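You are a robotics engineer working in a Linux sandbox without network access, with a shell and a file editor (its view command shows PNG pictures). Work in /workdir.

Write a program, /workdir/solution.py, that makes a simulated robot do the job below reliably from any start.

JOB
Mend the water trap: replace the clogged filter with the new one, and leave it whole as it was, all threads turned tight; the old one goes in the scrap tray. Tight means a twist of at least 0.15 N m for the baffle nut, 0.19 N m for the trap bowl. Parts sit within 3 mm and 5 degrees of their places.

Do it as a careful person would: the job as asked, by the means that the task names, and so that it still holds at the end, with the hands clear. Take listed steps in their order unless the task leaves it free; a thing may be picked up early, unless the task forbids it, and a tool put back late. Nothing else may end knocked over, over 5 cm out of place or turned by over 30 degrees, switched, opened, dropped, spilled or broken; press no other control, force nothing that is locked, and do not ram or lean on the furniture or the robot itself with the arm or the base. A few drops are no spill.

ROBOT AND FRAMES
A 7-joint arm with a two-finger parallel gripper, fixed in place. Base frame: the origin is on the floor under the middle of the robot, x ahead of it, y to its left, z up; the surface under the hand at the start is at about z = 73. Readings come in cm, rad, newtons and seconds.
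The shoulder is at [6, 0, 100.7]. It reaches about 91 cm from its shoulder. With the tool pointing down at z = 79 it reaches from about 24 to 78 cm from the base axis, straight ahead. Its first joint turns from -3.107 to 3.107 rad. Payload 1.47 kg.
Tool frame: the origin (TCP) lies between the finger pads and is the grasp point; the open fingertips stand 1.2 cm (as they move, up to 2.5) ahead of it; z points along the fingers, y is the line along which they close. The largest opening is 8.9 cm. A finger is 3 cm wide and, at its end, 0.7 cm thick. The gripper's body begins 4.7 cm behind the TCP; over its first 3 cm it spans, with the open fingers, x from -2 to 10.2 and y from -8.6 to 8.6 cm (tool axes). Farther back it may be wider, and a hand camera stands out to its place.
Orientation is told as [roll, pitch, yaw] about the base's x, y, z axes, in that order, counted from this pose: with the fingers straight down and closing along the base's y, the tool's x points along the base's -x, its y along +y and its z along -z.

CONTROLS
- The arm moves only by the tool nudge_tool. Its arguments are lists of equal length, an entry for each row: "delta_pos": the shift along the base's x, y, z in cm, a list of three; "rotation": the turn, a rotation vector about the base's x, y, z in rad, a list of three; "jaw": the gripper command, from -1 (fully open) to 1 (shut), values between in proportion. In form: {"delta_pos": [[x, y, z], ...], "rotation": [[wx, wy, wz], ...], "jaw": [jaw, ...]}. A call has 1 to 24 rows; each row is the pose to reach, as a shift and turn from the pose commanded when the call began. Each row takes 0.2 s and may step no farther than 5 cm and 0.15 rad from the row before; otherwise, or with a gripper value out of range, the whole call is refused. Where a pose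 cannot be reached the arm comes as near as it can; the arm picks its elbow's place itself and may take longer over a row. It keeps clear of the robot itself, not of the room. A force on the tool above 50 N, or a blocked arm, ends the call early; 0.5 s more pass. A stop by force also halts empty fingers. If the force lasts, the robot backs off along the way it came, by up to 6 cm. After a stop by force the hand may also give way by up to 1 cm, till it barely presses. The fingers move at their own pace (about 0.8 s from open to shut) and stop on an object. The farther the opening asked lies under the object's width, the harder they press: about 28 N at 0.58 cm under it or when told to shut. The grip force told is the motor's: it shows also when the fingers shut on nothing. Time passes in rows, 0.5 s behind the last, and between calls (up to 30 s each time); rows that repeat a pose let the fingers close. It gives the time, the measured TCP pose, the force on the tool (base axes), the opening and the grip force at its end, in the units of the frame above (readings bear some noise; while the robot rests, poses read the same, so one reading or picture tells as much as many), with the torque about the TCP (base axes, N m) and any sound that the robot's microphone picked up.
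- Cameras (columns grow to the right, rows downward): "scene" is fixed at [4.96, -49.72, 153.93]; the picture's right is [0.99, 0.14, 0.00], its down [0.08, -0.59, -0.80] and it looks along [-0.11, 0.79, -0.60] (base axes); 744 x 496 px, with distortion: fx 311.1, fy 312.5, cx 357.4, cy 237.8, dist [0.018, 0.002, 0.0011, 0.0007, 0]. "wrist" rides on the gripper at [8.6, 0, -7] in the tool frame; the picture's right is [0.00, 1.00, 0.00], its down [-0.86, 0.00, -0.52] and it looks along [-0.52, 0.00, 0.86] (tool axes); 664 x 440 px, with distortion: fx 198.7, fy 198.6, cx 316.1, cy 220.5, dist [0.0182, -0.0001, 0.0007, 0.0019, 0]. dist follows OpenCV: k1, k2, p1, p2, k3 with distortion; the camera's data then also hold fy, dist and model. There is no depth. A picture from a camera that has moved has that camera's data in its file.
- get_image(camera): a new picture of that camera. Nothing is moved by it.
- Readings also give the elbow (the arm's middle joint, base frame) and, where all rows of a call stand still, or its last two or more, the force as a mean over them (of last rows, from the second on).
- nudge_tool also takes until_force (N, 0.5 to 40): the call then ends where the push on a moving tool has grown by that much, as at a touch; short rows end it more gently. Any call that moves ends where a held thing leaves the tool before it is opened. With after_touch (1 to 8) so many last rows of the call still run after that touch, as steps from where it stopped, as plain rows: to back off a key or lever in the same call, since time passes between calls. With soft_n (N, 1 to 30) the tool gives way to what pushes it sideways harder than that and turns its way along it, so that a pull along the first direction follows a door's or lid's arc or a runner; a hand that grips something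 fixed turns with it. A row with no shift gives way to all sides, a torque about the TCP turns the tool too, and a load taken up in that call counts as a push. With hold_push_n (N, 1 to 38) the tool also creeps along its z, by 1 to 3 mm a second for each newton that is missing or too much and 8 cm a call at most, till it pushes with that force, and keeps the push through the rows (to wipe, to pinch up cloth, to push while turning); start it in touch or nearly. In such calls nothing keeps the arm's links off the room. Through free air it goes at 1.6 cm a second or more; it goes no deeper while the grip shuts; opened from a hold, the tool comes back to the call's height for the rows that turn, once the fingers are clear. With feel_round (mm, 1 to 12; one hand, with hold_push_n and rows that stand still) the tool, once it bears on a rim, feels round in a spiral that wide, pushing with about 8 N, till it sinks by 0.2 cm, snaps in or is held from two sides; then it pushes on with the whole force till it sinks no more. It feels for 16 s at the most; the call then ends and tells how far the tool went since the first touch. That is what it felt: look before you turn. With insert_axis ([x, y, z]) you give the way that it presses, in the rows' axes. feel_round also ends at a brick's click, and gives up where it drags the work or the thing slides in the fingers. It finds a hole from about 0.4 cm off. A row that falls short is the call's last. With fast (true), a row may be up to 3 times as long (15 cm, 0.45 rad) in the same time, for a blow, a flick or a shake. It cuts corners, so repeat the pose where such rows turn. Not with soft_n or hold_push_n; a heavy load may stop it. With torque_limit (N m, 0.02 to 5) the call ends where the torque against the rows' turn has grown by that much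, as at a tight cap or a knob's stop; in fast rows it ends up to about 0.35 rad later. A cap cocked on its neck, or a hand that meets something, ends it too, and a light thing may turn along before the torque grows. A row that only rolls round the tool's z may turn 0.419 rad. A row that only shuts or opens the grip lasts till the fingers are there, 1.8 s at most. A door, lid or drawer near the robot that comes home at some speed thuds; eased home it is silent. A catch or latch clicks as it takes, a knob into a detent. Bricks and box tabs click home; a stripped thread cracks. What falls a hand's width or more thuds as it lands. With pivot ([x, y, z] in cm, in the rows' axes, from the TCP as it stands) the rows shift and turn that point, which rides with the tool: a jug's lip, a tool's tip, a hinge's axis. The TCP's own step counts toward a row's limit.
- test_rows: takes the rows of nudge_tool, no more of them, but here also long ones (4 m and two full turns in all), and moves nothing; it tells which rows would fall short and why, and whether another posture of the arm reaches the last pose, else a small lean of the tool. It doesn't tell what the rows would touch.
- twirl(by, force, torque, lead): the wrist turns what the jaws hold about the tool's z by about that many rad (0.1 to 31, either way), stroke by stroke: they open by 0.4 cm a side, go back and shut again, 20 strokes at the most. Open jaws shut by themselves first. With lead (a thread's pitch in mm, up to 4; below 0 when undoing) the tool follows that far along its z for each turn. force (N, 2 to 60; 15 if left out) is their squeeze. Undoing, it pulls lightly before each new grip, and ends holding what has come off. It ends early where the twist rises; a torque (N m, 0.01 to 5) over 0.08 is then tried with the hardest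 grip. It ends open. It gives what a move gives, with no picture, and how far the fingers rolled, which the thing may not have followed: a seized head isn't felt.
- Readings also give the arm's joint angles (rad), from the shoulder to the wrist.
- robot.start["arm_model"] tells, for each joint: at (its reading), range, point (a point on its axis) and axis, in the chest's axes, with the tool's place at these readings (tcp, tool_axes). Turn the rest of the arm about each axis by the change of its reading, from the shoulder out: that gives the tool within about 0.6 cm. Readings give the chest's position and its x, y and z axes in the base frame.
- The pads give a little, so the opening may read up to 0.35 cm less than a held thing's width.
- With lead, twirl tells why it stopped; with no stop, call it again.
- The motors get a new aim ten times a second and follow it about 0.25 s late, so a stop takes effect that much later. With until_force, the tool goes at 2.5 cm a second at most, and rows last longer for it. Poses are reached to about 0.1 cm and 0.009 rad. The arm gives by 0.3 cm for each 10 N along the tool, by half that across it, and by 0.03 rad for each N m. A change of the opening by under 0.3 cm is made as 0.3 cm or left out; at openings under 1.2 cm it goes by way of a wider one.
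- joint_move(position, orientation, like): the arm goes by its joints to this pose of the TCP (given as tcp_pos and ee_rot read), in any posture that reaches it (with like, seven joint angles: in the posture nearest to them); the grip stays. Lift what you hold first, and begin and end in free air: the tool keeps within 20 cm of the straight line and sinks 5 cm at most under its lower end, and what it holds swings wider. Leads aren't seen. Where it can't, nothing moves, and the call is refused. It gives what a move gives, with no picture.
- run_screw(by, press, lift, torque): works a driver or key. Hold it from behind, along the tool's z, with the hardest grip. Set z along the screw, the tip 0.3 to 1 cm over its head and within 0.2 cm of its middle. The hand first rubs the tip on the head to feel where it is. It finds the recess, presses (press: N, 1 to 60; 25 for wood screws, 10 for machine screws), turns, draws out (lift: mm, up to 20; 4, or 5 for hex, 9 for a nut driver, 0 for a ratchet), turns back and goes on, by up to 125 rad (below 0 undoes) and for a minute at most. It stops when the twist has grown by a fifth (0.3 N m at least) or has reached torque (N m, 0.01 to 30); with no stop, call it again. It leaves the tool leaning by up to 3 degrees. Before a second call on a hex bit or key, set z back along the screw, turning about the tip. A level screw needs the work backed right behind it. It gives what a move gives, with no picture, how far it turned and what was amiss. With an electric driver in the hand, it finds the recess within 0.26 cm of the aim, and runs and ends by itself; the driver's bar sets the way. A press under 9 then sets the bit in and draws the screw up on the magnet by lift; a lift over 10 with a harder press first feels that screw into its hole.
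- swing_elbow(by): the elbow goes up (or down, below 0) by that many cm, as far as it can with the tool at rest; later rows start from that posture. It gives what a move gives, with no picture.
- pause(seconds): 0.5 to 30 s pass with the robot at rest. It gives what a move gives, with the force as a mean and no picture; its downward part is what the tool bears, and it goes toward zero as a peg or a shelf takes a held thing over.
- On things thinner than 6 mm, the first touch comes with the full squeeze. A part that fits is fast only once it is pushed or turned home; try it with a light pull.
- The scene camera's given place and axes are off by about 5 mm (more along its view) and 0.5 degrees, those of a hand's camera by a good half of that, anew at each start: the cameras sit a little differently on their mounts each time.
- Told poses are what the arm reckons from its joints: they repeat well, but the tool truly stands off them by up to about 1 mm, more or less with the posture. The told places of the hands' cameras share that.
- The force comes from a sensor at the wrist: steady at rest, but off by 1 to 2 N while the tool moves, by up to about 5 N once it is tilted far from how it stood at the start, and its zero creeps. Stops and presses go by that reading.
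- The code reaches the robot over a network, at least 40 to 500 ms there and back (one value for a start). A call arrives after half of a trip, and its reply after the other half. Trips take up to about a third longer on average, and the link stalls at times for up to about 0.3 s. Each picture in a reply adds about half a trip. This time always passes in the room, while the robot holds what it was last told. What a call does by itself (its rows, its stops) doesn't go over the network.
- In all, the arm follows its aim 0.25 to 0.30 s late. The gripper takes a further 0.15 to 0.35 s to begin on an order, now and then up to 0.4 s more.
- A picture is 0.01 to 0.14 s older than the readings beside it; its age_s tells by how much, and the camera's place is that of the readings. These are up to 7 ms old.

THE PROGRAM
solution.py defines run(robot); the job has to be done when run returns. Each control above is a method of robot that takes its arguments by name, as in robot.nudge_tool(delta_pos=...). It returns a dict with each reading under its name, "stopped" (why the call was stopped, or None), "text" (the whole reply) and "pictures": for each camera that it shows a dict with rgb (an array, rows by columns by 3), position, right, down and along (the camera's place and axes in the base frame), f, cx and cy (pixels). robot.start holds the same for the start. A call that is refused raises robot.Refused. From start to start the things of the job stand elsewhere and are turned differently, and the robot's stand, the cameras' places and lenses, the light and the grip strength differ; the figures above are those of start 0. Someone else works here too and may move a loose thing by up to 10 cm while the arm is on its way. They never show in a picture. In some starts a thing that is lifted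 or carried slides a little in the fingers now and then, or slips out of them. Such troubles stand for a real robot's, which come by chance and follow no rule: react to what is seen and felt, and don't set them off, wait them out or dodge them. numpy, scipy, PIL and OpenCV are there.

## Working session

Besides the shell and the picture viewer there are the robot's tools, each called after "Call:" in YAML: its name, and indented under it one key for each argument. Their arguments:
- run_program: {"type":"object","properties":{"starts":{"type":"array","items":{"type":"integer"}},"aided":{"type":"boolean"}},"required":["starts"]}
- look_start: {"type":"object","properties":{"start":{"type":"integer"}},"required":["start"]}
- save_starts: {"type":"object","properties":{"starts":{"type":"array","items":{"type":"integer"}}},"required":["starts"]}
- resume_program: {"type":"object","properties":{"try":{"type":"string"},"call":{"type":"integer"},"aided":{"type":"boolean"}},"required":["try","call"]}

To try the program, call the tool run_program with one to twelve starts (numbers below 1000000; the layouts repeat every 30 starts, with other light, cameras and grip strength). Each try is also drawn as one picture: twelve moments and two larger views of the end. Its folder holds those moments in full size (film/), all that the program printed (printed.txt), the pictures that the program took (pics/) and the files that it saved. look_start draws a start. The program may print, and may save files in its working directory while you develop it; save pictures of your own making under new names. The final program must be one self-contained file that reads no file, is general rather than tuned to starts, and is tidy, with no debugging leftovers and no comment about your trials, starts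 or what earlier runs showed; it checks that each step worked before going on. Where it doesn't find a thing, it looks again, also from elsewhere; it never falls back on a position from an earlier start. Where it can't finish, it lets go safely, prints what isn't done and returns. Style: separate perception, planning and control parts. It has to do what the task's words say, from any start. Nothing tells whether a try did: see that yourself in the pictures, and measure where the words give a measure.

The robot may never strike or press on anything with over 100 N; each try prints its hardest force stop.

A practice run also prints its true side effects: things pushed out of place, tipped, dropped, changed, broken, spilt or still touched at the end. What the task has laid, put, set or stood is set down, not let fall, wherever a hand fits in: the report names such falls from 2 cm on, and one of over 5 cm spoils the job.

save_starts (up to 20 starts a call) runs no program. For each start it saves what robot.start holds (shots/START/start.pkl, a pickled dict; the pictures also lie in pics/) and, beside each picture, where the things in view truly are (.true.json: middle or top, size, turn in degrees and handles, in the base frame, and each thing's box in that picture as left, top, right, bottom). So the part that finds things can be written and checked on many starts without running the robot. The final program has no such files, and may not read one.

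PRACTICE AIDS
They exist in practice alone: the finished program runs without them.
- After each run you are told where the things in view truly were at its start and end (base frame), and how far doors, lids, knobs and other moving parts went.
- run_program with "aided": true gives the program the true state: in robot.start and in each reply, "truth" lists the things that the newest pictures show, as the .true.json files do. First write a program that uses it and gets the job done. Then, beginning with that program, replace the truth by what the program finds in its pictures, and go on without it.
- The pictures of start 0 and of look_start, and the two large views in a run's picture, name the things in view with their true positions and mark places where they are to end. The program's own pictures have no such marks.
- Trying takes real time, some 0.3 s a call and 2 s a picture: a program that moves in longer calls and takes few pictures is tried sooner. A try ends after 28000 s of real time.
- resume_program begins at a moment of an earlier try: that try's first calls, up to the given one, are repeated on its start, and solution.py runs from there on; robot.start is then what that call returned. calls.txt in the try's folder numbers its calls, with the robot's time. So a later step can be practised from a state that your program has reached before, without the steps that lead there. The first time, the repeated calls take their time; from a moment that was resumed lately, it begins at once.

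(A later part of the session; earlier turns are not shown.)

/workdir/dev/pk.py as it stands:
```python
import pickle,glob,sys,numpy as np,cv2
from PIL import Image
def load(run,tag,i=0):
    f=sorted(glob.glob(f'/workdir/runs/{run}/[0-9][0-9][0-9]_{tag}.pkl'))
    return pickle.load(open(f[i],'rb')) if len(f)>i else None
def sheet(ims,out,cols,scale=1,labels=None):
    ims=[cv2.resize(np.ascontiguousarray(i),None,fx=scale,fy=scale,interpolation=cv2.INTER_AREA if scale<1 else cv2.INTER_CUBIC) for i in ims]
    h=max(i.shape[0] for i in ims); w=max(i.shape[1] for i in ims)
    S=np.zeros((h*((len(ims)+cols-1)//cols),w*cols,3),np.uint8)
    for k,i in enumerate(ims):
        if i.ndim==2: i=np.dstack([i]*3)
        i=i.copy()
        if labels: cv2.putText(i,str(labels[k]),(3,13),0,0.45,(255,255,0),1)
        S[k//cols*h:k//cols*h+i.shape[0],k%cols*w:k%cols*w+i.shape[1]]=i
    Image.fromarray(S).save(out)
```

```bash
cd /workdir; cat src/e_job.py; cat dev/spy.py; cat dev/build.py; cat dev/off.py
```

```text
class Repair:
    """The steps of the job. Each looks or feels whether it worked before the next begins."""

    SURE = 0.33   # the least score at which a part counts as seen
    TRIES = 5

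    def __init__(self, robot):
        self.arm = Arm(robot)
        start = robot.start
        self.bench = Bench(np.add(start["chest position"], start["arm_model"]["point"][1]))
        self.first_views = [View(start["pictures"]["scene"], Camera()), self.arm.view(start)]
        self.as_found = {}   # how each part was seen to sit before it was taken off

    def steps(self):
        yield "find the trap, the tray and the new filter", self.survey
        for part in (GUARD, BOWL, NUT):
            yield f"take off the {part.name}", partial(self.persist, self.park, part)
        yield "put the clogged filter in the scrap tray", partial(self.persist, self.scrap, OLD_FILTER)
        for part in (NEW_FILTER, NUT, BOWL, GUARD):
            yield f"fit the {part.name}", partial(self.persist, self.refit, part)
        yield "check the scrap tray", partial(self.persist, self.scrap, OLD_FILTER)

    def persist(self, step, part):
        """Do a step with a part; if it goes wrong, free the hand, find the part and begin again."""
        for attempt in range(self.TRIES):
            try:
                if attempt:
                    self.recover(part)
                return step(part)
            except Trouble as trouble:
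                print(f"trouble: {trouble}")
        raise Trouble(f"giving up on the {part.name}")

    def recover(self, part):
        arm, bench = self.arm, self.bench
        if arm.hold:
            return self.put_aside()
        near = arm.hand.xyz
        arm.jaws(open_for(part))
        arm.rest(2.0)
        self.rise()
        bench.forget(part)
        if self.is_on_trap(part, self.sight_on_trap(part)):
            return bench.mark_fitted(part)
        self.find(part, [self.look_from(bench.lookout(near, TABLE + 22))])

    # ---- getting about ----

    def over_trap(self, turn=QUARTER, z=TRAVEL):
        """The hand over the trap, turned by so much from having its camera toward the robot."""
        return Hand(np.array([*self.bench.trap, z]), self.bench.bearing(self.bench.trap) - turn)

    def way_to(self, goal):
        return self.bench.way(self.arm.hand, goal, self.arm.opening, self.arm.hold)

    def travel(self, goal):
        for corner in self.way_to(goal):
            if np.linalg.norm(corner.xyz - self.arm.hand.xyz) + abs(corner.yaw - self.arm.hand.yaw) > 0.2:
                self.arm.move(corner)

    def first_in_reach(self, ways):
        """The first of these ways whose pose of the hand the joints can get to from here."""
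        for way in ways[:30]:
            if self.arm.can_follow(self.way_to(way[0].shifted(8 * UP)) + [way[0]]):
                return way
        raise Trouble("there is no room for the hand")

    def rise(self):
        """Draw the empty hand straight up, clear of what it was round."""
        hand = self.arm.hand
        goal = hand.at_least(TRAVEL if self.bench.reachable(hand.at_least(TRAVEL)) else TRAVEL - 2)
        if goal.xyz[2] > hand.xyz[2] + 0.2:
            self.arm.move(goal)

    # ---- finding things ----

    def look_from(self, hand):
        self.travel(hand)
        return self.arm.look()

    def looks(self, views):
        """The views at hand and then, one by one, views that between them show the whole table."""
        yield views
        for shift, turn in (((-20, 0), 0.4), ((-6, 0), 2.9), ((-18, 24), 0.4), ((-22, -24), 0.4),
                            ((0, 16), 2.2), ((-34, 0), 0.4)):
            yield [self.look_from(self.bench.lookout(self.bench.trap + shift, TABLE + 29, turn))]

    def survey(self):
        arm, bench = self.arm, self.bench
        seats = np.where(np.abs(GRID[..., 0] - 61) < 31, TABLE + GUARD.seat, np.nan)
        guess = search(self.first_views, GUARD, seats)
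        for y in ([np.clip(guess.centre[1], -25, 35)] if guess else []) + [12.0, -15.0, 35.0]:
            bearing = bench.bearing((46, y))
            arm.unfold(Hand(np.array([46, y, TABLE + 32]), bearing - 0.4), bearing)
            views = [arm.look()]
            arm.move(Hand(np.array([56, y, TABLE + 29]), bearing - 0.3, 0.15))
            views.append(arm.look())
            bench.leaflet = find_leaflet(views)
            guard = search(views, GUARD, seats)
            if guard and guard.score > self.SURE and self.measure_trap(guard.centre[:2], views):
                break
            arm.move(arm.hand.at_height(TABLE + 22).shifted(-8 * heading(bearing)))
        else:
            raise Trouble("the trap is nowhere to be seen")
        bench.leaflet = find_leaflet(views[:2]) or find_leaflet(views)
        bench.bare = bare_table(views)
        self.find_tray(views[:2])
        self.find(NEW_FILTER, views)

    def measure_trap(self, xy, views):
        """Look at the guard closely with three turns of the hand. True if it is the real one."""
        bench = self.bench
        bench.trap = xy
        bench.mark_fitted(GUARD)
        bench.mark_fitted(BOWL)
        for turn in (0.6, 0.6 + STROKE / 2, 0.6 + STROKE):
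            views.append(self.look_from(self.over_trap(turn).shifted(-2.5 * heading(bench.bearing(xy)))))
        guard, worst = calibrate(views[-3:], GUARD, bench.seated(GUARD))
        if guard.score < 0.45 or worst > 1.5:
            self.arm.camera.mount[:] = 0
            return False
        bench.trap = guard.centre[:2]
        for part in (GUARD, BOWL, NUT, OLD_FILTER):
            bench.mark_fitted(part)
        return True

    def find_tray(self, views):
        for views in self.looks(views):
            tray = find_tray(views)
            if tray:
                self.bench.tray = tray
                return
        raise Trouble("the scrap tray is nowhere to be seen")

    def find(self, part, views):
        """Search for a loose part, and look closely from two sides at whatever seems to be it."""
        bench = self.bench
        bench.forget(part)
        floors = bench.floors(part)
        for views in self.looks(views):
            for _ in range(2):
                hint = search(views, part, floors)
                if not hint or hint.score < 0.6 * self.SURE:
                    break
                self.rise()
                xy = hint.centre[:2]
                close = [self.look_from(bench.lookout(xy, TRAVEL, turn)) for turn in (0.9, 2.4)]
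                pose = search(close, part, np.where(distance(xy) < 5, floors, np.nan))
                if pose and pose.score > self.SURE:
                    bench.poses[part] = pose
                    return
                floors[distance(xy) < 3] = np.nan
            self.rise()
        raise Trouble(f"the {part.name} is nowhere to be seen")

    def sight(self, part):
        """Measure a loose part anew from where the hand is. True if it is about as it was."""
        view, old = self.arm.look(), self.bench.poses[part]
        xy = old.centre[:2]
        pose = identify([view], part, postures(part, xy, self.bench.floor(xy)), old)
        if pose.score < self.SURE or not alike(pose, old):
            self.find(part, [view])
            return False
        self.bench.poses[part] = pose
        return part.reversible or pose.axis @ old.axis > 0

    def sight_on_trap(self, part):
        """The pose on the trap's axis that best explains a view from above."""
        view = self.look_from(self.over_trap())
        pose = fit(view, part, self.bench.seated(part, 0.2), 0.5, UP[None])
        return replace(pose, spin=slots(view, pose, GUARD.height / 2)[1]) if part is GUARD else pose

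    def is_on_trap(self, part, pose):
        return pose.score > (0.6 * self.as_found[part].score if part in self.as_found else self.SURE)

    # ---- taking and setting down ----

    def descend(self, hand):
        """Bring the open fingers down round a part."""
        if self.arm.move(hand, step=0.5, touch=6):
            raise Trouble("the fingers met something on the way down")
        self.arm.settle(hand)

    def close_on(self, part):
        self.arm.jaws(0.0)
        if not part.width - 0.4 < self.arm.opening < 2 * part.radius + 0.4:
            raise Trouble(f"the jaws did not close on the {part.name}")

    def get(self, part):
        """Have the part upright in a straight hand, wherever and however it rests."""
        if part in self.bench.fitted:
            return self.take_off(part)
        for _ in range(self.TRIES + 1):
            self.pick_up(part)
            if not self.arm.hold.tilt:
                return
            self.put_aside()
        raise Trouble(f"the {part.name} does not stand up")

    def pick_up(self, part):
        arm, bench = self.arm, self.bench
        arm.jaws(open_for(part))
        for _ in range(self.TRIES):
            hand, hold = self.first_in_reach(bench.grasps(part))
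            lean = hand.tilt - hold.tilt
            over = skin(part, bench.poses[part])[:, 2].max() + 1.4
            self.travel(fingers_over(hand, arm.opening, over + 3))
            if self.sight(part):
                arm.move(fingers_over(bench.aim(hold, bench.poses[part], hand.yaw, lean), arm.opening, over))
                if self.sight(part):
                    break
        else:
            raise Trouble(f"the {part.name} does not stay put")
        pose = bench.poses[part]
        self.descend(bench.aim(hold, pose, hand.yaw, lean))
        self.close_on(part)
        arm.hold = Hold(part, arm.hand.local(pose.centre) * [1, 0, 1], hold.tilt, pose.spin - arm.hand.yaw)
        bench.forget(part)

    def put_down(self, xy):
        """Lower the held part at a place until it bears, let go, and see how it rests."""
        arm, bench = self.arm, self.bench
        part = arm.hold.part
        hand, pose = self.first_in_reach(bench.placings(arm.hold, xy))
        self.travel(hand.shifted(4 * UP))
        touched = arm.move(hand.shifted(-1.2 * UP), step=0.3, touch=3)
        if not touched or arm.hand.xyz[2] > hand.xyz[2] + 1.8:
            raise Trouble(f"the {part.name} did not come to rest where it should")
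        arm.jaws(open_for(part))
        bench.poses[part] = pose
        arm.move(fingers_over(hand, arm.opening, skin(part, pose)[:, 2].max() + 4))
        self.sight(part)

    def put_aside(self):
        """Set the held part down at a place that is seen to be bare."""
        arm, bench = self.arm, self.bench
        for _ in range(self.TRIES):
            xy = bench.free_spot()
            hand, _ = self.first_in_reach(bench.placings(arm.hold, xy))
            if is_bare(self.look_from(hand.shifted(10 * UP)), xy, arm.hold.part.radius + 1.5):
                return self.put_down(xy)
            bench.bare = np.minimum(bench.bare, distance(xy))
        raise Trouble("there is no free place on the table")

    def park(self, part):
        if part in self.bench.fitted:
            self.take_off(part)
            self.put_aside()

    def scrap(self, part):
        bench = self.bench
        if part in bench.fitted or not self.scrapped(part):
            self.get(part)
            for _ in range(self.TRIES):
                was = bench.tray.xy
                above = bench.lookout(was, TABLE + 15)
                self.find_tray([self.look_from(above.shifted(4 * heading(above.yaw)))])
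                if np.linalg.norm(bench.tray.xy - was) < 2:
                    break
            self.put_down(bench.tray.xy)
            if not self.scrapped(part):
                raise Trouble("the clogged filter is not in the tray")

    def scrapped(self, part):
        """Look whether the part is in the tray."""
        bench = self.bench
        self.find_tray([self.look_from(bench.lookout(bench.poses[part].centre, TABLE + 17))])
        self.sight(part)
        return bench.in_tray(bench.poses[part].centre[:2], 0.8)

    # ---- taking the trap apart ----

    def take_off(self, part):
        arm, bench = self.arm, self.bench
        pose = self.sight_on_trap(part)
        raised = max(pose.centre[2] - self.as_found.setdefault(part, pose).centre[2], 0.0)
        arm.jaws(open_for(part))
        hand = self.over_trap(0.6 + STROKE if part.pitch else QUARTER, TABLE + part.seat + part.grasp)
        arm.settle(hand.at_height(TRAVEL - 1))
        self.descend(hand.shifted(raised * UP))
        self.close_on(part)
        if part.pitch:
            self.unscrew(part, hand)
        bench.forget(part)
        arm.hold = replace(usual_hold(part), spin=pose.spin - arm.hand.yaw)
        self.lift_off()

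    def regrip(self, part, hand):
        """Let go of a part on its thread, turn the hand back, and take hold again."""
        arm = self.arm
        arm.jaws(open_for(part))
        arm.roll(hand.yaw - arm.hand.yaw, 0.0, 0.4)
        arm.move(hand)
        self.close_on(part)

    def held_by_thread(self, zero):
        """After a slight pull: if it met no force, pull a little farther to be sure. Then ease off."""
        for pulled in (0.35, 0.8):
            if self.arm.force[2] - zero[2] < -2.5:
                self.arm.nudge(-pulled * UP)
                return True
            if pulled < 0.8:
                self.arm.nudge(0.45 * UP)
        return False

    def unscrew(self, part, hand):
        arm = self.arm
        lead = STROKE * part.pitch / (2 * np.pi)
        for stroke in range(int((part.turns + 3) * 2 * np.pi / STROKE)):
            if stroke:
                self.regrip(part, hand.shifted(min(stroke * lead, part.turns * part.pitch) * UP))
            zero = arm.force
            arm.roll(STROKE, lead, 0.3, then=0.35)
            if not self.held_by_thread(zero):
                return
        raise Trouble(f"the {part.name} does not come off its thread")

    def lift_off(self):
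        """Draw the held part up off the trap, working it loose wherever it snaps in or binds."""
        arm = self.arm
        part, zero = arm.hold.part, arm.force
        high, low = self.bench.above_trap(arm.hold, arm.hand.yaw)
        for _ in range(8):
            if not arm.move(arm.hand.at_height(low.xyz[2]), step=0.5, touch=4):
                return self.travel(high) if high is low else arm.move(high, step=1.5)
            if not self.work_loose(zero, 38 if part is GUARD else 15):
                break
        arm.hold = None
        raise Trouble(f"the {part.name} does not come off")

    def work_loose(self, zero, most):
        """Pull harder by steps, up to a force. True once the part follows the hand."""
        arm = self.arm
        z = arm.hand.xyz[2]
        for _ in range(16):
            pull = arm.bear(0.25, zero)
            if pull < 3 and arm.hand.xyz[2] > z + 0.4:
                return True
            if pull > most:
                break
        return False

    # ---- putting it together ----

    def refit(self, part):
        arm, bench = self.arm, self.bench
        self.get(part)
        self.lower_onto_trap(part)
        if part.pitch:
            self.start_thread(part)
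        bench.mark_fitted(part)
        if part.pitch:
            self.screw_tight(part)
        arm.jaws(open_for(part))
        self.rise()
        if part is GUARD:
            self.snap_home()
        pose, was = self.sight_on_trap(part), self.as_found.get(part, bench.seated(part))
        if not self.is_on_trap(part, pose) or pose.centre[2] > was.centre[2] + 0.45:
            raise Trouble(f"the {part.name} does not sit as it should")

    def lower_onto_trap(self, part):
        arm, bench = self.arm, self.bench
        yaw = self.over_trap(0.6 if part.pitch else QUARTER).yaw
        if part is GUARD:
            yaw += wrapped(self.as_found[GUARD].spin - arm.hold.spin - yaw, 2 * np.pi / SLOTS)
        hand = arm.hold.hand_for(bench.seated(part, part.turns * part.pitch).centre, yaw)
        high, low = bench.above_trap(arm.hold, yaw)
        self.travel(high)
        if high is not low:
            arm.move(low, step=0.5, touch=5)
        arm.settle(low)
        arm.move(hand.shifted(-0.8 * UP), step=0.3, touch=4)
        for _ in range(2):
            if arm.hand.xyz[2] > hand.xyz[2] + 1.4:
                arm.send([STILL] * 4, hold_push_n=8, feel_round=4, insert_axis=[0, 0, -1])
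                arm.move(arm.hand.at_height(hand.xyz[2] - 0.8), step=0.3, touch=4)
        if arm.hand.xyz[2] > hand.xyz[2] + 1.4:
            self.lift_off()
            raise Trouble(f"the {part.name} does not go onto the trap")

    def start_thread(self, part):
        """Press the part lightly onto its thread, turn it one stroke, and try it with a pull."""
        arm = self.arm
        start = arm.hand
        for _ in range(3):
            zero = arm.force
            arm.nudge(-0.2 * UP)
            arm.roll(-STROKE, 0.2 - STROKE * part.pitch / (2 * np.pi), 0.13, then=0.35, torque_limit=0.16)
            if self.held_by_thread(zero):
                return
            arm.settle(start.shifted(0.5 * UP))
            arm.move(start.shifted(-0.8 * UP), step=0.15, touch=3)
        self.lift_off()
        raise Trouble(f"the {part.name} does not take its thread")

    def screw_tight(self, part):
        arm = self.arm
        hand = self.over_trap(0.6, TABLE + part.seat + part.grasp)
        lead = STROKE * part.pitch / (2 * np.pi)
        for stroke in range(1, int((part.turns + 3) * 2 * np.pi / STROKE)):
            self.regrip(part, hand.shifted(max(part.turns * part.pitch - stroke * lead, 0) * UP))
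            zero = arm.twist
            if arm.roll(-STROKE, -lead, 0.13, torque_limit=0.16):
                if (stroke + 1) * STROKE < (part.turns - 1) * 2 * np.pi:
                    raise Trouble(f"the {part.name} binds before it is home")
                if self.tighten(part, zero):
                    return
        raise Trouble(f"the {part.name} does not get tight")

    def tighten(self, part, zero):
        """Turn on by small steps, reading the twist at rest. True once it is enough."""
        arm = self.arm
        for step in range(14):
            arm.roll(-0.04, 0.0, 0.1, then=0.0)
            twists = []
            for _ in range(3):
                arm.rest()
                twists.append(arm.twist - zero)
            if np.median(twists) > part.twist:
                return True
            if step > 3 and max(twists) < 0.08:
                break
        return False

    def snap_home(self):
        """Press the guard's rim down with the fingertips until it snaps in."""
        arm = self.arm
        arm.jaws(GUARD.width - 0.6)
        for turn in (0.35, QUARTER, 2.8):
            rim = self.over_trap(turn, TABLE + GUARD.seat + GUARD.height + fingertip(arm.opening))
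            arm.settle(rim.shifted(1.5 * UP))
            zero = arm.force
            arm.heard = ""
            arm.move(rim.shifted(-0.6 * UP), step=0.15, touch=2)
            for _ in range(16):
                if "snap" in arm.heard or arm.bear(-0.3, zero) > 38:
                    break
            arm.move(arm.hand.shifted(2.5 * UP))
            if "snap" in arm.heard:
                return self.rise()
        raise Trouble("the guard does not snap in")

    def stand_clear(self):
        """Set down what is still held, and take the open hand away from the things."""
        arm = self.arm
        if arm.hold:
            self.put_aside()
        arm.jaws(max(arm.opening + 1.5, 7.0))
        self.rise()
        arm.move(arm.hand.shifted(5 * UP - 10 * heading(self.bench.bearing(arm.hand.xyz))))


def run(robot):
    repair = Repair(robot)
    steps = list(repair.steps())
    try:
        while steps:
            steps[0][1]()
            print("done:", steps.pop(0)[0])
    except (Trouble, robot.Refused) as trouble:
        print(f"stopped: {trouble}. Not done: " + "; ".join(name for name, _ in steps))
    try:
        repair.stand_clear()
    except (Trouble, robot.Refused) as trouble:
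        print(f"could not stand clear: {trouble}")


# ---------------- dev harness ----------------
import pickle, builtins, time, functools, traceback
_LOG=open('log.txt','w'); _pr=builtins.print; _S=dict(clock=0,T={},off=None,n=0,tag=[],notes=[])
def log(*a): _pr(f"{_S['clock']:6.1f}",*a,file=_LOG,flush=True)
def alert(*a): log('##',*a); _S['notes'].append(f"{_S['clock']:.0f} "+' '.join(map(str,a)))
def print(*a):
    (log if str(a[0]).startswith('done') else alert)(*a); _S['lastprint']=' '.join(map(str,a))
np.set_printoptions(precision=2,suppress=True,linewidth=200)
class Spy:
    def __init__(s,r): s.r=r; s.start=r.start; s.Refused=r.Refused; s.last=r.start; s.watch(r.start)
    def watch(s,l):
        rep=_S.get('rep'); held=rep and rep.arm.hold and rep.arm.hold.part.name
        for t in l.get('truth') or []:
            if 'centre' not in t: continue
            n=t['name']; c=np.array(t['centre']); o=_S['T'].get(n); _S['T'][n]=t
            if n==held and 'tcp_pos' in s.last:
                off=Rotation.from_euler('xyz',s.last['ee_rot']).inv().apply(c-s.last['tcp_pos'])
                if _S['off'] is None: log('  in hand',n,off,t['tilt']); _S['off']=off
                elif np.linalg.norm(off-_S['off'])>0.22: alert('slide',n,off-_S['off'],'tilt',t['tilt'],'tcp',s.last['tcp_pos']); _S['off']=off
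            elif o is not None and (np.linalg.norm((c-o['centre'])[:2])>0.35 or abs(t['tilt']-o['tilt'])>5): alert('MOVED',n,o['centre'],'->',t['centre'],'tilt',t['tilt'],'tcp',s.last['tcp_pos'],_S['tag'][-1:])
        if not held: _S['off']=None
    def __getattr__(s,name):
        f=getattr(s.r,name)
        def call(**kw):
            l=f(**kw); _S['calls']=_S.get('calls',0)+1
            if 'tcp_pos' in l:
                s.last=l; _S['clock']=l['clock']
                ex=[x for x in l['text'].split('\n') if not x.startswith(('clock','tcp','ee_','ft_','moment','opening','gripper_','elbow','chest','joint','mean f','stopped in','stops so'))]
                k={a:b for a,b in kw.items() if a not in('delta_pos','rotation','jaw')}
                log('    ',_S['calls'],name[:5],len(kw.get('jaw',[])),k or '',l['tcp_pos'],l['ee_rot'][1:],'F',l.get('mean force',l['ft_force']),'M',l['moment'][2],'o',l['opening'],'q7',l['joint angles'][6],(l['stopped'] or '')[8:60],ex or '')
                if 'passed its' in (l['stopped'] or '') or any('reach' in x for x in ex) or 'feel_round' in kw: alert(_S['tag'][-1:],l['stopped'],ex)
            elif name=='test_rows' and 'short' in l['text']: log('    ',_S['calls'],l['text'])
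            s.watch(l)
            if name=='get_image':
                _S['n']+=1; rep=_S['rep']
                pickle.dump(dict(pic=l['pictures'][kw['camera']],truth=l.get('truth'),mount=rep.arm.camera.mount.copy(),table=rep.arm.camera.table.copy(),hold=rep.arm.hold and (rep.arm.hold.part.name,rep.arm.hold.centre,rep.arm.hold.tilt),last={k:v for k,v in s.last.items() if k not in('pictures','truth','arm_model')}),open(f"{_S['n']:03d}_{'-'.join(_S['tag'][-2:])}.pkl",'wb'))
            return l
        return call
def _trace(cls,name):
    f=getattr(cls,name)
    @functools.wraps(f)
    def g(self,*a,**k):
        part=a[0] if a and isinstance(a[0],Part) else None
        _S['tag'].append(name+('.'+part.name.replace(' ','') if part else '')); log('>'*len(_S['tag']),_S['tag'][-1],'call',_S.get('calls',0))
        try: r=f(self,*a,**k)
        finally: _S['tag'].pop()
        if name in('sight','find') and part in self.bench.poses:
            p=self.bench.poses[part]; t=_S['T'].get(part.name); log('   =',name,r,p.centre,p.axis,round(p.score,2),'err',t and p.centre-t['centre'])
        elif name=='survey':
            b=self.bench; t=_S['T']; log('   = trap',b.trap,'mount',self.arm.camera.mount,b.tray,b.leaflet,{n:(v['centre'],v['yaw']) for n,v in t.items()})
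        elif name=='find_tray': log('   =',self.bench.tray,_S['T'].get('scrap tray'))
        elif r is not None: log('   =',name,r)
        return r
    setattr(cls,name,g)
for _n in [n for n,f in vars(Repair).items() if callable(f) and n not in('__init__','steps','persist','over_trap','travel','looks','look_from','way_to','first_in_reach','is_on_trap','held_by_thread','close_on','regrip','rise','descend')]: _trace(Repair,_n)
_init=Repair.__init__
def _i(self,robot): _init(self,robot); _S['rep']=self
Repair.__init__=_i
_run=run
def run(robot):
    t=time.process_time()
    try: _run(Spy(robot))
    except Exception: alert(traceback.format_exc()[-700:])
    for n in _S['notes'][:9]: _pr(n[:260])
    _pr('END',_S.get('lastprint','')[:40],_S['clock'],'calls',_S.get('calls'),'cpu',round(time.process_time()-t))
import glob,sys
def text(files=None): return ''.join(open(f).read() for f in sorted(glob.glob('/workdir/src/*.py')))
if __name__=='__main__':
    t=text().rstrip('\n')+'\n'
    for f in sys.argv[1:]: t+=open(f).read()
    open('/workdir/solution.py','w').write(t)
import sys; sys.path.insert(0,'/workdir/dev')
from pk import *
import build
exec(compile(build.text(),'sol','exec'))
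np.set_printoptions(precision=2,suppress=True,linewidth=200)
def tr(d,n):
    l=[t for t in d['truth'] if t['name']==n and 'centre' in t]
    return np.array(l[0]['centre']) if l else None
def handpieces(l):
    R=Rotation.from_euler('xyz',l['ee_rot']).as_matrix()@np.diag([-1,1,-1]); w=l['opening']/2
    tip=np.interp(2*w,[0,2.6,4.8,7,8.9],[2.38,2.47,2.28,1.83,1.22])+0.25
    P=[]
    for s in(-1,1):
        P.append([(x,s*y,z) for x in(-1.8,1.8) for y,z in[(w-0.25,tip),(w+1.2,tip),(w-0.25,tip-4),(w+2.4,tip-4)]])
        P.append([(x,s*y,z) for x in(-2.1,2.1) for y,z in[(w,tip-3.5),(w+2.6,tip-3.5),(min(w,1.5),-5),(w+5,-5)]])
    P.append([(x,y,z) for x in(-2.2,2.2) for y in(-7,7) for z in(-4.4,-5)]+[(3.5,y,-7) for y in(-7,7)])
    return [np.array(p)@R.T+l['tcp_pos'] for p in P]
def V(d,m=None): return View(d['pic'],Camera() if m is None else Camera(m),handpieces(d['last']) if d['pic']['rgb'].shape[0]==440 else ())
def overlay(v,part,pose,k=4,r=50):
    pts,n,c=outline(v,part,pose); u=v.project(pts); c0=v.project(pose.centre).astype(int)
    im=np.pad(v.picture['rgb'],((200,200),(200,200),(0,0)))[c0[1]+200-r:c0[1]+200+r,c0[0]+200-r:c0[0]+200+r]
    im=cv2.resize(im,None,fx=k,fy=k,interpolation=cv2.INTER_CUBIC)
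    for q in (u-c0+r+0.5)*k-0.5: cv2.circle(im,(int(round(q[0])),int(round(q[1]))),1,(0,255,0),-1)
    return im
PAL=dict(wood=(120,90,40),red=(255,0,0),blue=(0,60,255),white=(255,255,255),brass=(255,200,0),black=(150,0,200),glass=(0,200,120),grime=(255,120,160),rust=(120,40,0))
def classes(v): return np.nan_to_num(sum(v.colours[n][...,None]*np.array(PAL[n]) for n in v.colours),nan=60).astype(np.uint8)
def L(run,pat,i=0):
    f=sorted(glob.glob(f'/workdir/runs/{run}/*{pat}*.pkl')); return pickle.load(open(f[i],'rb'))
def W(d):
    l=d['last']; h=Hand(np.array(l['tcp_pos']),l['ee_rot'][2],-l['ee_rot'][1]); return View(d['pic'],Camera(d['mount'],d['table']) if 'table' in d else Camera(d['mount']),hand_blocks(h,l['opening']))
def crop(im,v,c,r=55,k=3):
    u=v.project(np.array(c,float)).astype(int)+200; return cv2.resize(np.pad(im,((200,200),(200,200),(0,0)))[u[1]-r:u[1]+r,u[0]-r:u[0]+r],None,fx=k,fy=k,interpolation=cv2.INTER_CUBIC)
def both(d,c,r=55,k=3):
    v=W(d); return [crop(d['pic']['rgb'],v,c,r,k),crop(classes(v),v,c,r,k)]
```

View /workdir/dev/v.png

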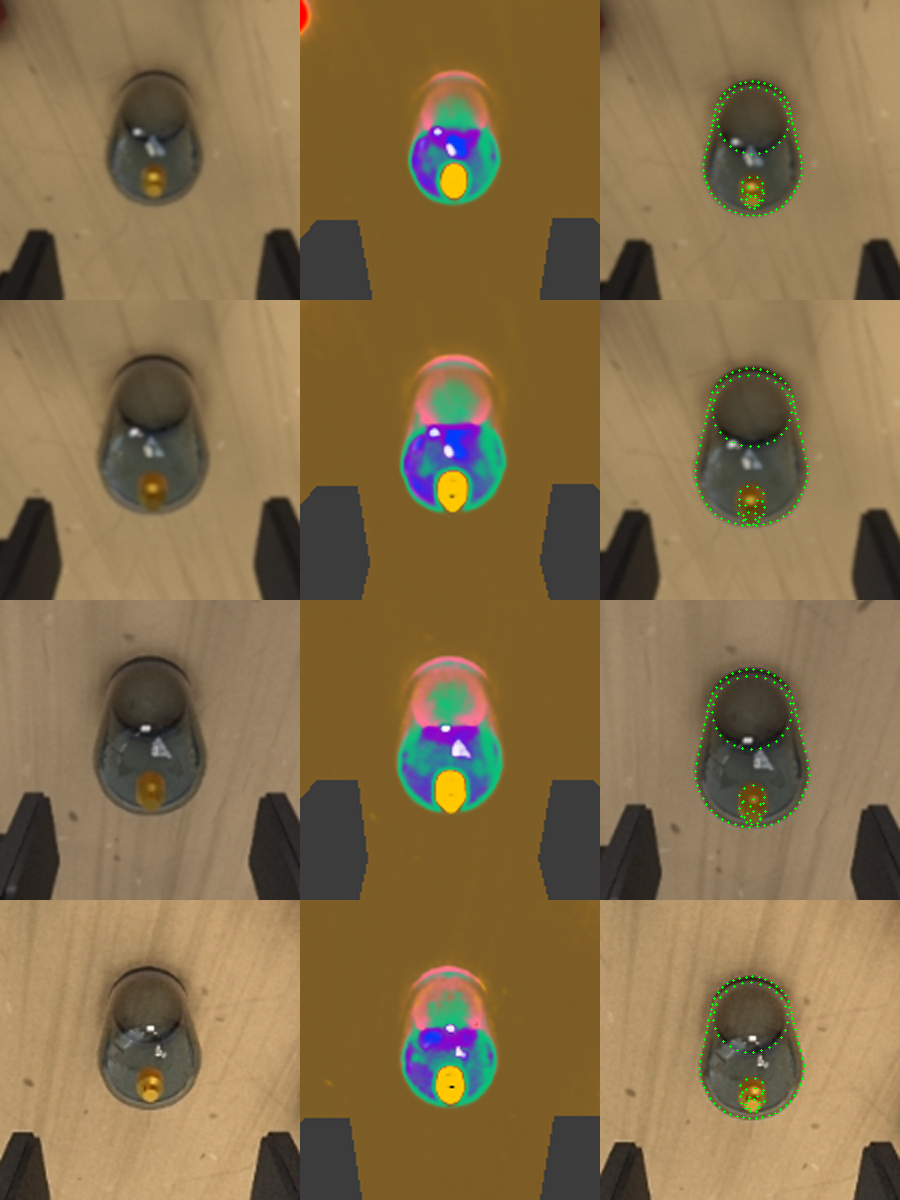

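```bash
cd /workdir; cat dev/v4.py; cat dev/t6.py; cat dev/pk.py; ls runs | tail -30; ls runs/018_start59 | head -80
```

```text
exec(open('/workdir/dev/off.py').read())
Z=np.zeros((1,3))
for part,n,pat in ((NUT,'baffle nut','sight.bafflenut'),(BOWL,'trap bowl','sight.trapbowl'),(NEW_FILTER,'new filter','sight.newfilter'),(OLD_FILTER,'clogged filter','sight.cloggedfilter'),(GUARD,'bowl guard','sight.bowlguard')):
  for run in ('018_start49','018_start30','018_start59','018_start37'):
    for f in sorted(glob.glob(f'runs/{run}/*{pat}.pkl'))[:3:2]:
        d=pickle.load(open(f,'rb')); v=W(d); c=tr(d,n)
        if c is None: continue
        fl=TABLE+0.4*(part is OLD_FILTER)
        P=[refine(v,part,fit(v,part,p,1.5),0.6) for p in postures(part,c[:2],fl)]
        s=n[:10].ljust(11)+run[-2:]
        for q in (0,2,1):
            Q=[(p.score,match(v,part,p,Z,True)[0]) for p in P if p.quarters==q]
            s+='  q%d '%q+('%.2f/%.2f'%max(Q) if Q else '    -    ')
        print(s,'err',P[0].centre-c)
exec(open('/workdir/dev/off.py').read())
import time
PARTS={'bafflenut':(NUT,'baffle nut'),'trapbowl':(BOWL,'trap bowl'),'newfilter':(NEW_FILTER,'new filter'),'bowlguard':(GUARD,'bowl guard')}
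M={}
for run in sorted(glob.glob('runs/018*')+glob.glob('runs/014*55')):
    F=sorted(glob.glob(run+'/*.pkl')); D=[pickle.load(open(f,'rb')) for f in F[:5]]; true=tr(D[3],'bowl guard')
    S=[(k,pickle.load(open(f,'rb'))) for k in PARTS for f in [f for f in F if f'pick_up.{k}-sight' in f][-1:]]
    cam=Camera(); vs=[]
    for d in D:
        l=d['last']; vs.append(View(d['pic'],cam,hand_blocks(Hand(np.array(l['tcp_pos']),l['ee_rot'][2],-l['ee_rot'][1]),l['opening'])))
    t=time.time(); g=calibrate(vs[-3:],GUARD,Pose(true+[.5,-.5,0])); t=time.time()-t; M[run]=(cam.mount.copy(),g.centre-true)
    s=''
    for k,d in S:
        d['mount']=cam.mount; v=W(d); part,n=PARTS[k]; c=tr(d,n); p=fit(v,part,Pose(c),0.8)
        e=Rotation.from_euler('xyz',d['last']['ee_rot']).inv().apply(p.centre-c-(g.centre-true))
        s+=' %s %+.2f %+.2f (%.2f)'%(k[:3],e[0],e[1],p.score)
    print(run[-2:],(g.centre-true)[:2],'%.2f %.1fs'%(g.score,t),cam.mount[:3],(cam.mount[3:]*100).round(1),s)
pickle.dump(M,open('dev/M.pkl','wb'))
ims=[]
for run,pat,i in (('018_start59','pick_up.trapbowl-sight',0),('018_start59','pick_up.trapbowl-sight',1),('018_start30','pick_up.trapbowl-sight',1),('018_start37','put_down-sight.trapbowl',0)):
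    d=L(run,pat,i); d['mount']=M['runs/'+run][0]; c=tr(d,'trap bowl'); ims+=both(d,c+[0,0,1],75,2)+[overlay(W(d),BOWL,fit(W(d),BOWL,Pose(c),0.5),2,75)]
sheet(ims,'dev/v.png',3); print('ok')
import pickle,glob,sys,numpy as np,cv2
from PIL import Image
def load(run,tag,i=0):
    f=sorted(glob.glob(f'/workdir/runs/{run}/[0-9][0-9][0-9]_{tag}.pkl'))
    return pickle.load(open(f[i],'rb')) if len(f)>i else None
def sheet(ims,out,cols,scale=1,labels=None):
    ims=[cv2.resize(np.ascontiguousarray(i),None,fx=scale,fy=scale,interpolation=cv2.INTER_AREA if scale<1 else cv2.INTER_CUBIC) for i in ims]
    h=max(i.shape[0] for i in ims); w=max(i.shape[1] for i in ims)
    S=np.zeros((h*((len(ims)+cols-1)//cols),w*cols,3),np.uint8)
    for k,i in enumerate(ims):
        if i.ndim==2: i=np.dstack([i]*3)
        i=i.copy()
        if labels: cv2.putText(i,str(labels[k]),(3,13),0,0.45,(255,255,0),1)
        S[k//cols*h:k//cols*h+i.shape[0],k%cols*w:k%cols*w+i.shape[1]]=i
    Image.fromarray(S).save(out)
011_start27
012_start27
013_start0
013_start1
013_start10
013_start11
013_start18
013_start2
013_start4
013_start5
013_start8
013_start9
014_start30
014_start36
014_start37
014_start42
014_start49
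014_start55
015_start36
016_start36
017_start36
018_start30
018_start33
018_start36
018_start37
018_start42
018_start43
018_start49
018_start59
019_start37
001_survey.pkl
002_survey.pkl
003_survey-measure_trap.pkl
004_survey-measure_trap.pkl
005_survey-measure_trap.pkl
006_survey.pkl
007_survey.pkl
008_survey-measure_trap.pkl
009_survey-measure_trap.pkl
010_survey-measure_trap.pkl
011_survey-find.newfilter.pkl
012_survey-find.newfilter.pkl
013_take_off.bowlguard-sight_on_trap.bowlguard.pkl
014_park.bowlguard-put_aside.pkl
015_put_down-sight.bowlguard.pkl
016_take_off.trapbowl-sight_on_trap.trapbowl.pkl
017_park.trapbowl-put_aside.pkl
018_put_down-sight.trapbowl.pkl
019_take_off.bafflenut-sight_on_trap.bafflenut.pkl
020_park.bafflenut-put_aside.pkl
021_put_down-sight.bafflenut.pkl
022_take_off.cloggedfilter-sight_on_trap.cloggedfilter.pkl
023_scrap.cloggedfilter.pkl
024_put_down-sight.cloggedfilter.pkl
025_scrap.cloggedfilter-scrapped.cloggedfilter.pkl
026_scrapped.cloggedfilter-sight.cloggedfilter.pkl
027_pick_up.newfilter-sight.newfilter.pkl
028_pick_up.newfilter-sight.newfilter.pkl
029_get.newfilter-put_aside.pkl
030_put_down-sight.newfilter.pkl
031_pick_up.newfilter-sight.newfilter.pkl
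032_pick_up.newfilter-sight.newfilter.pkl
033_refit.newfilter-sight_on_trap.newfilter.pkl
034_pick_up.bafflenut-sight.bafflenut.pkl
035_pick_up.bafflenut-sight.bafflenut.pkl
036_refit.bafflenut-sight_on_trap.bafflenut.pkl
037_pick_up.trapbowl-sight.trapbowl.pkl
038_pick_up.trapbowl-sight.trapbowl.pkl
039_sight.trapbowl-find.trapbowl.pkl
040_sight.trapbowl-find.trapbowl.pkl
041_pick_up.trapbowl-sight.trapbowl.pkl
042_pick_up.trapbowl-sight.trapbowl.pkl
043_sight.trapbowl-find.trapbowl.pkl
044_sight.trapbowl-find.trapbowl.pkl
045_pick_up.trapbowl-sight.trapbowl.pkl
046_pick_up.trapbowl-sight.trapbowl.pkl
047_refit.trapbowl-sight_on_trap.trapbowl.pkl
048_pick_up.bowlguard-sight.bowlguard.pkl
049_pick_up.bowlguard-sight.bowlguard.pkl
050_refit.bowlguard-sight_on_trap.bowlguard.pkl
051_scrap.cloggedfilter-scrapped.cloggedfilter.pkl
052_scrapped.cloggedfilter-sight.cloggedfilter.pkl
calls.txt
film
film.png
log.txt
pics
printed.txt
solution.py
```

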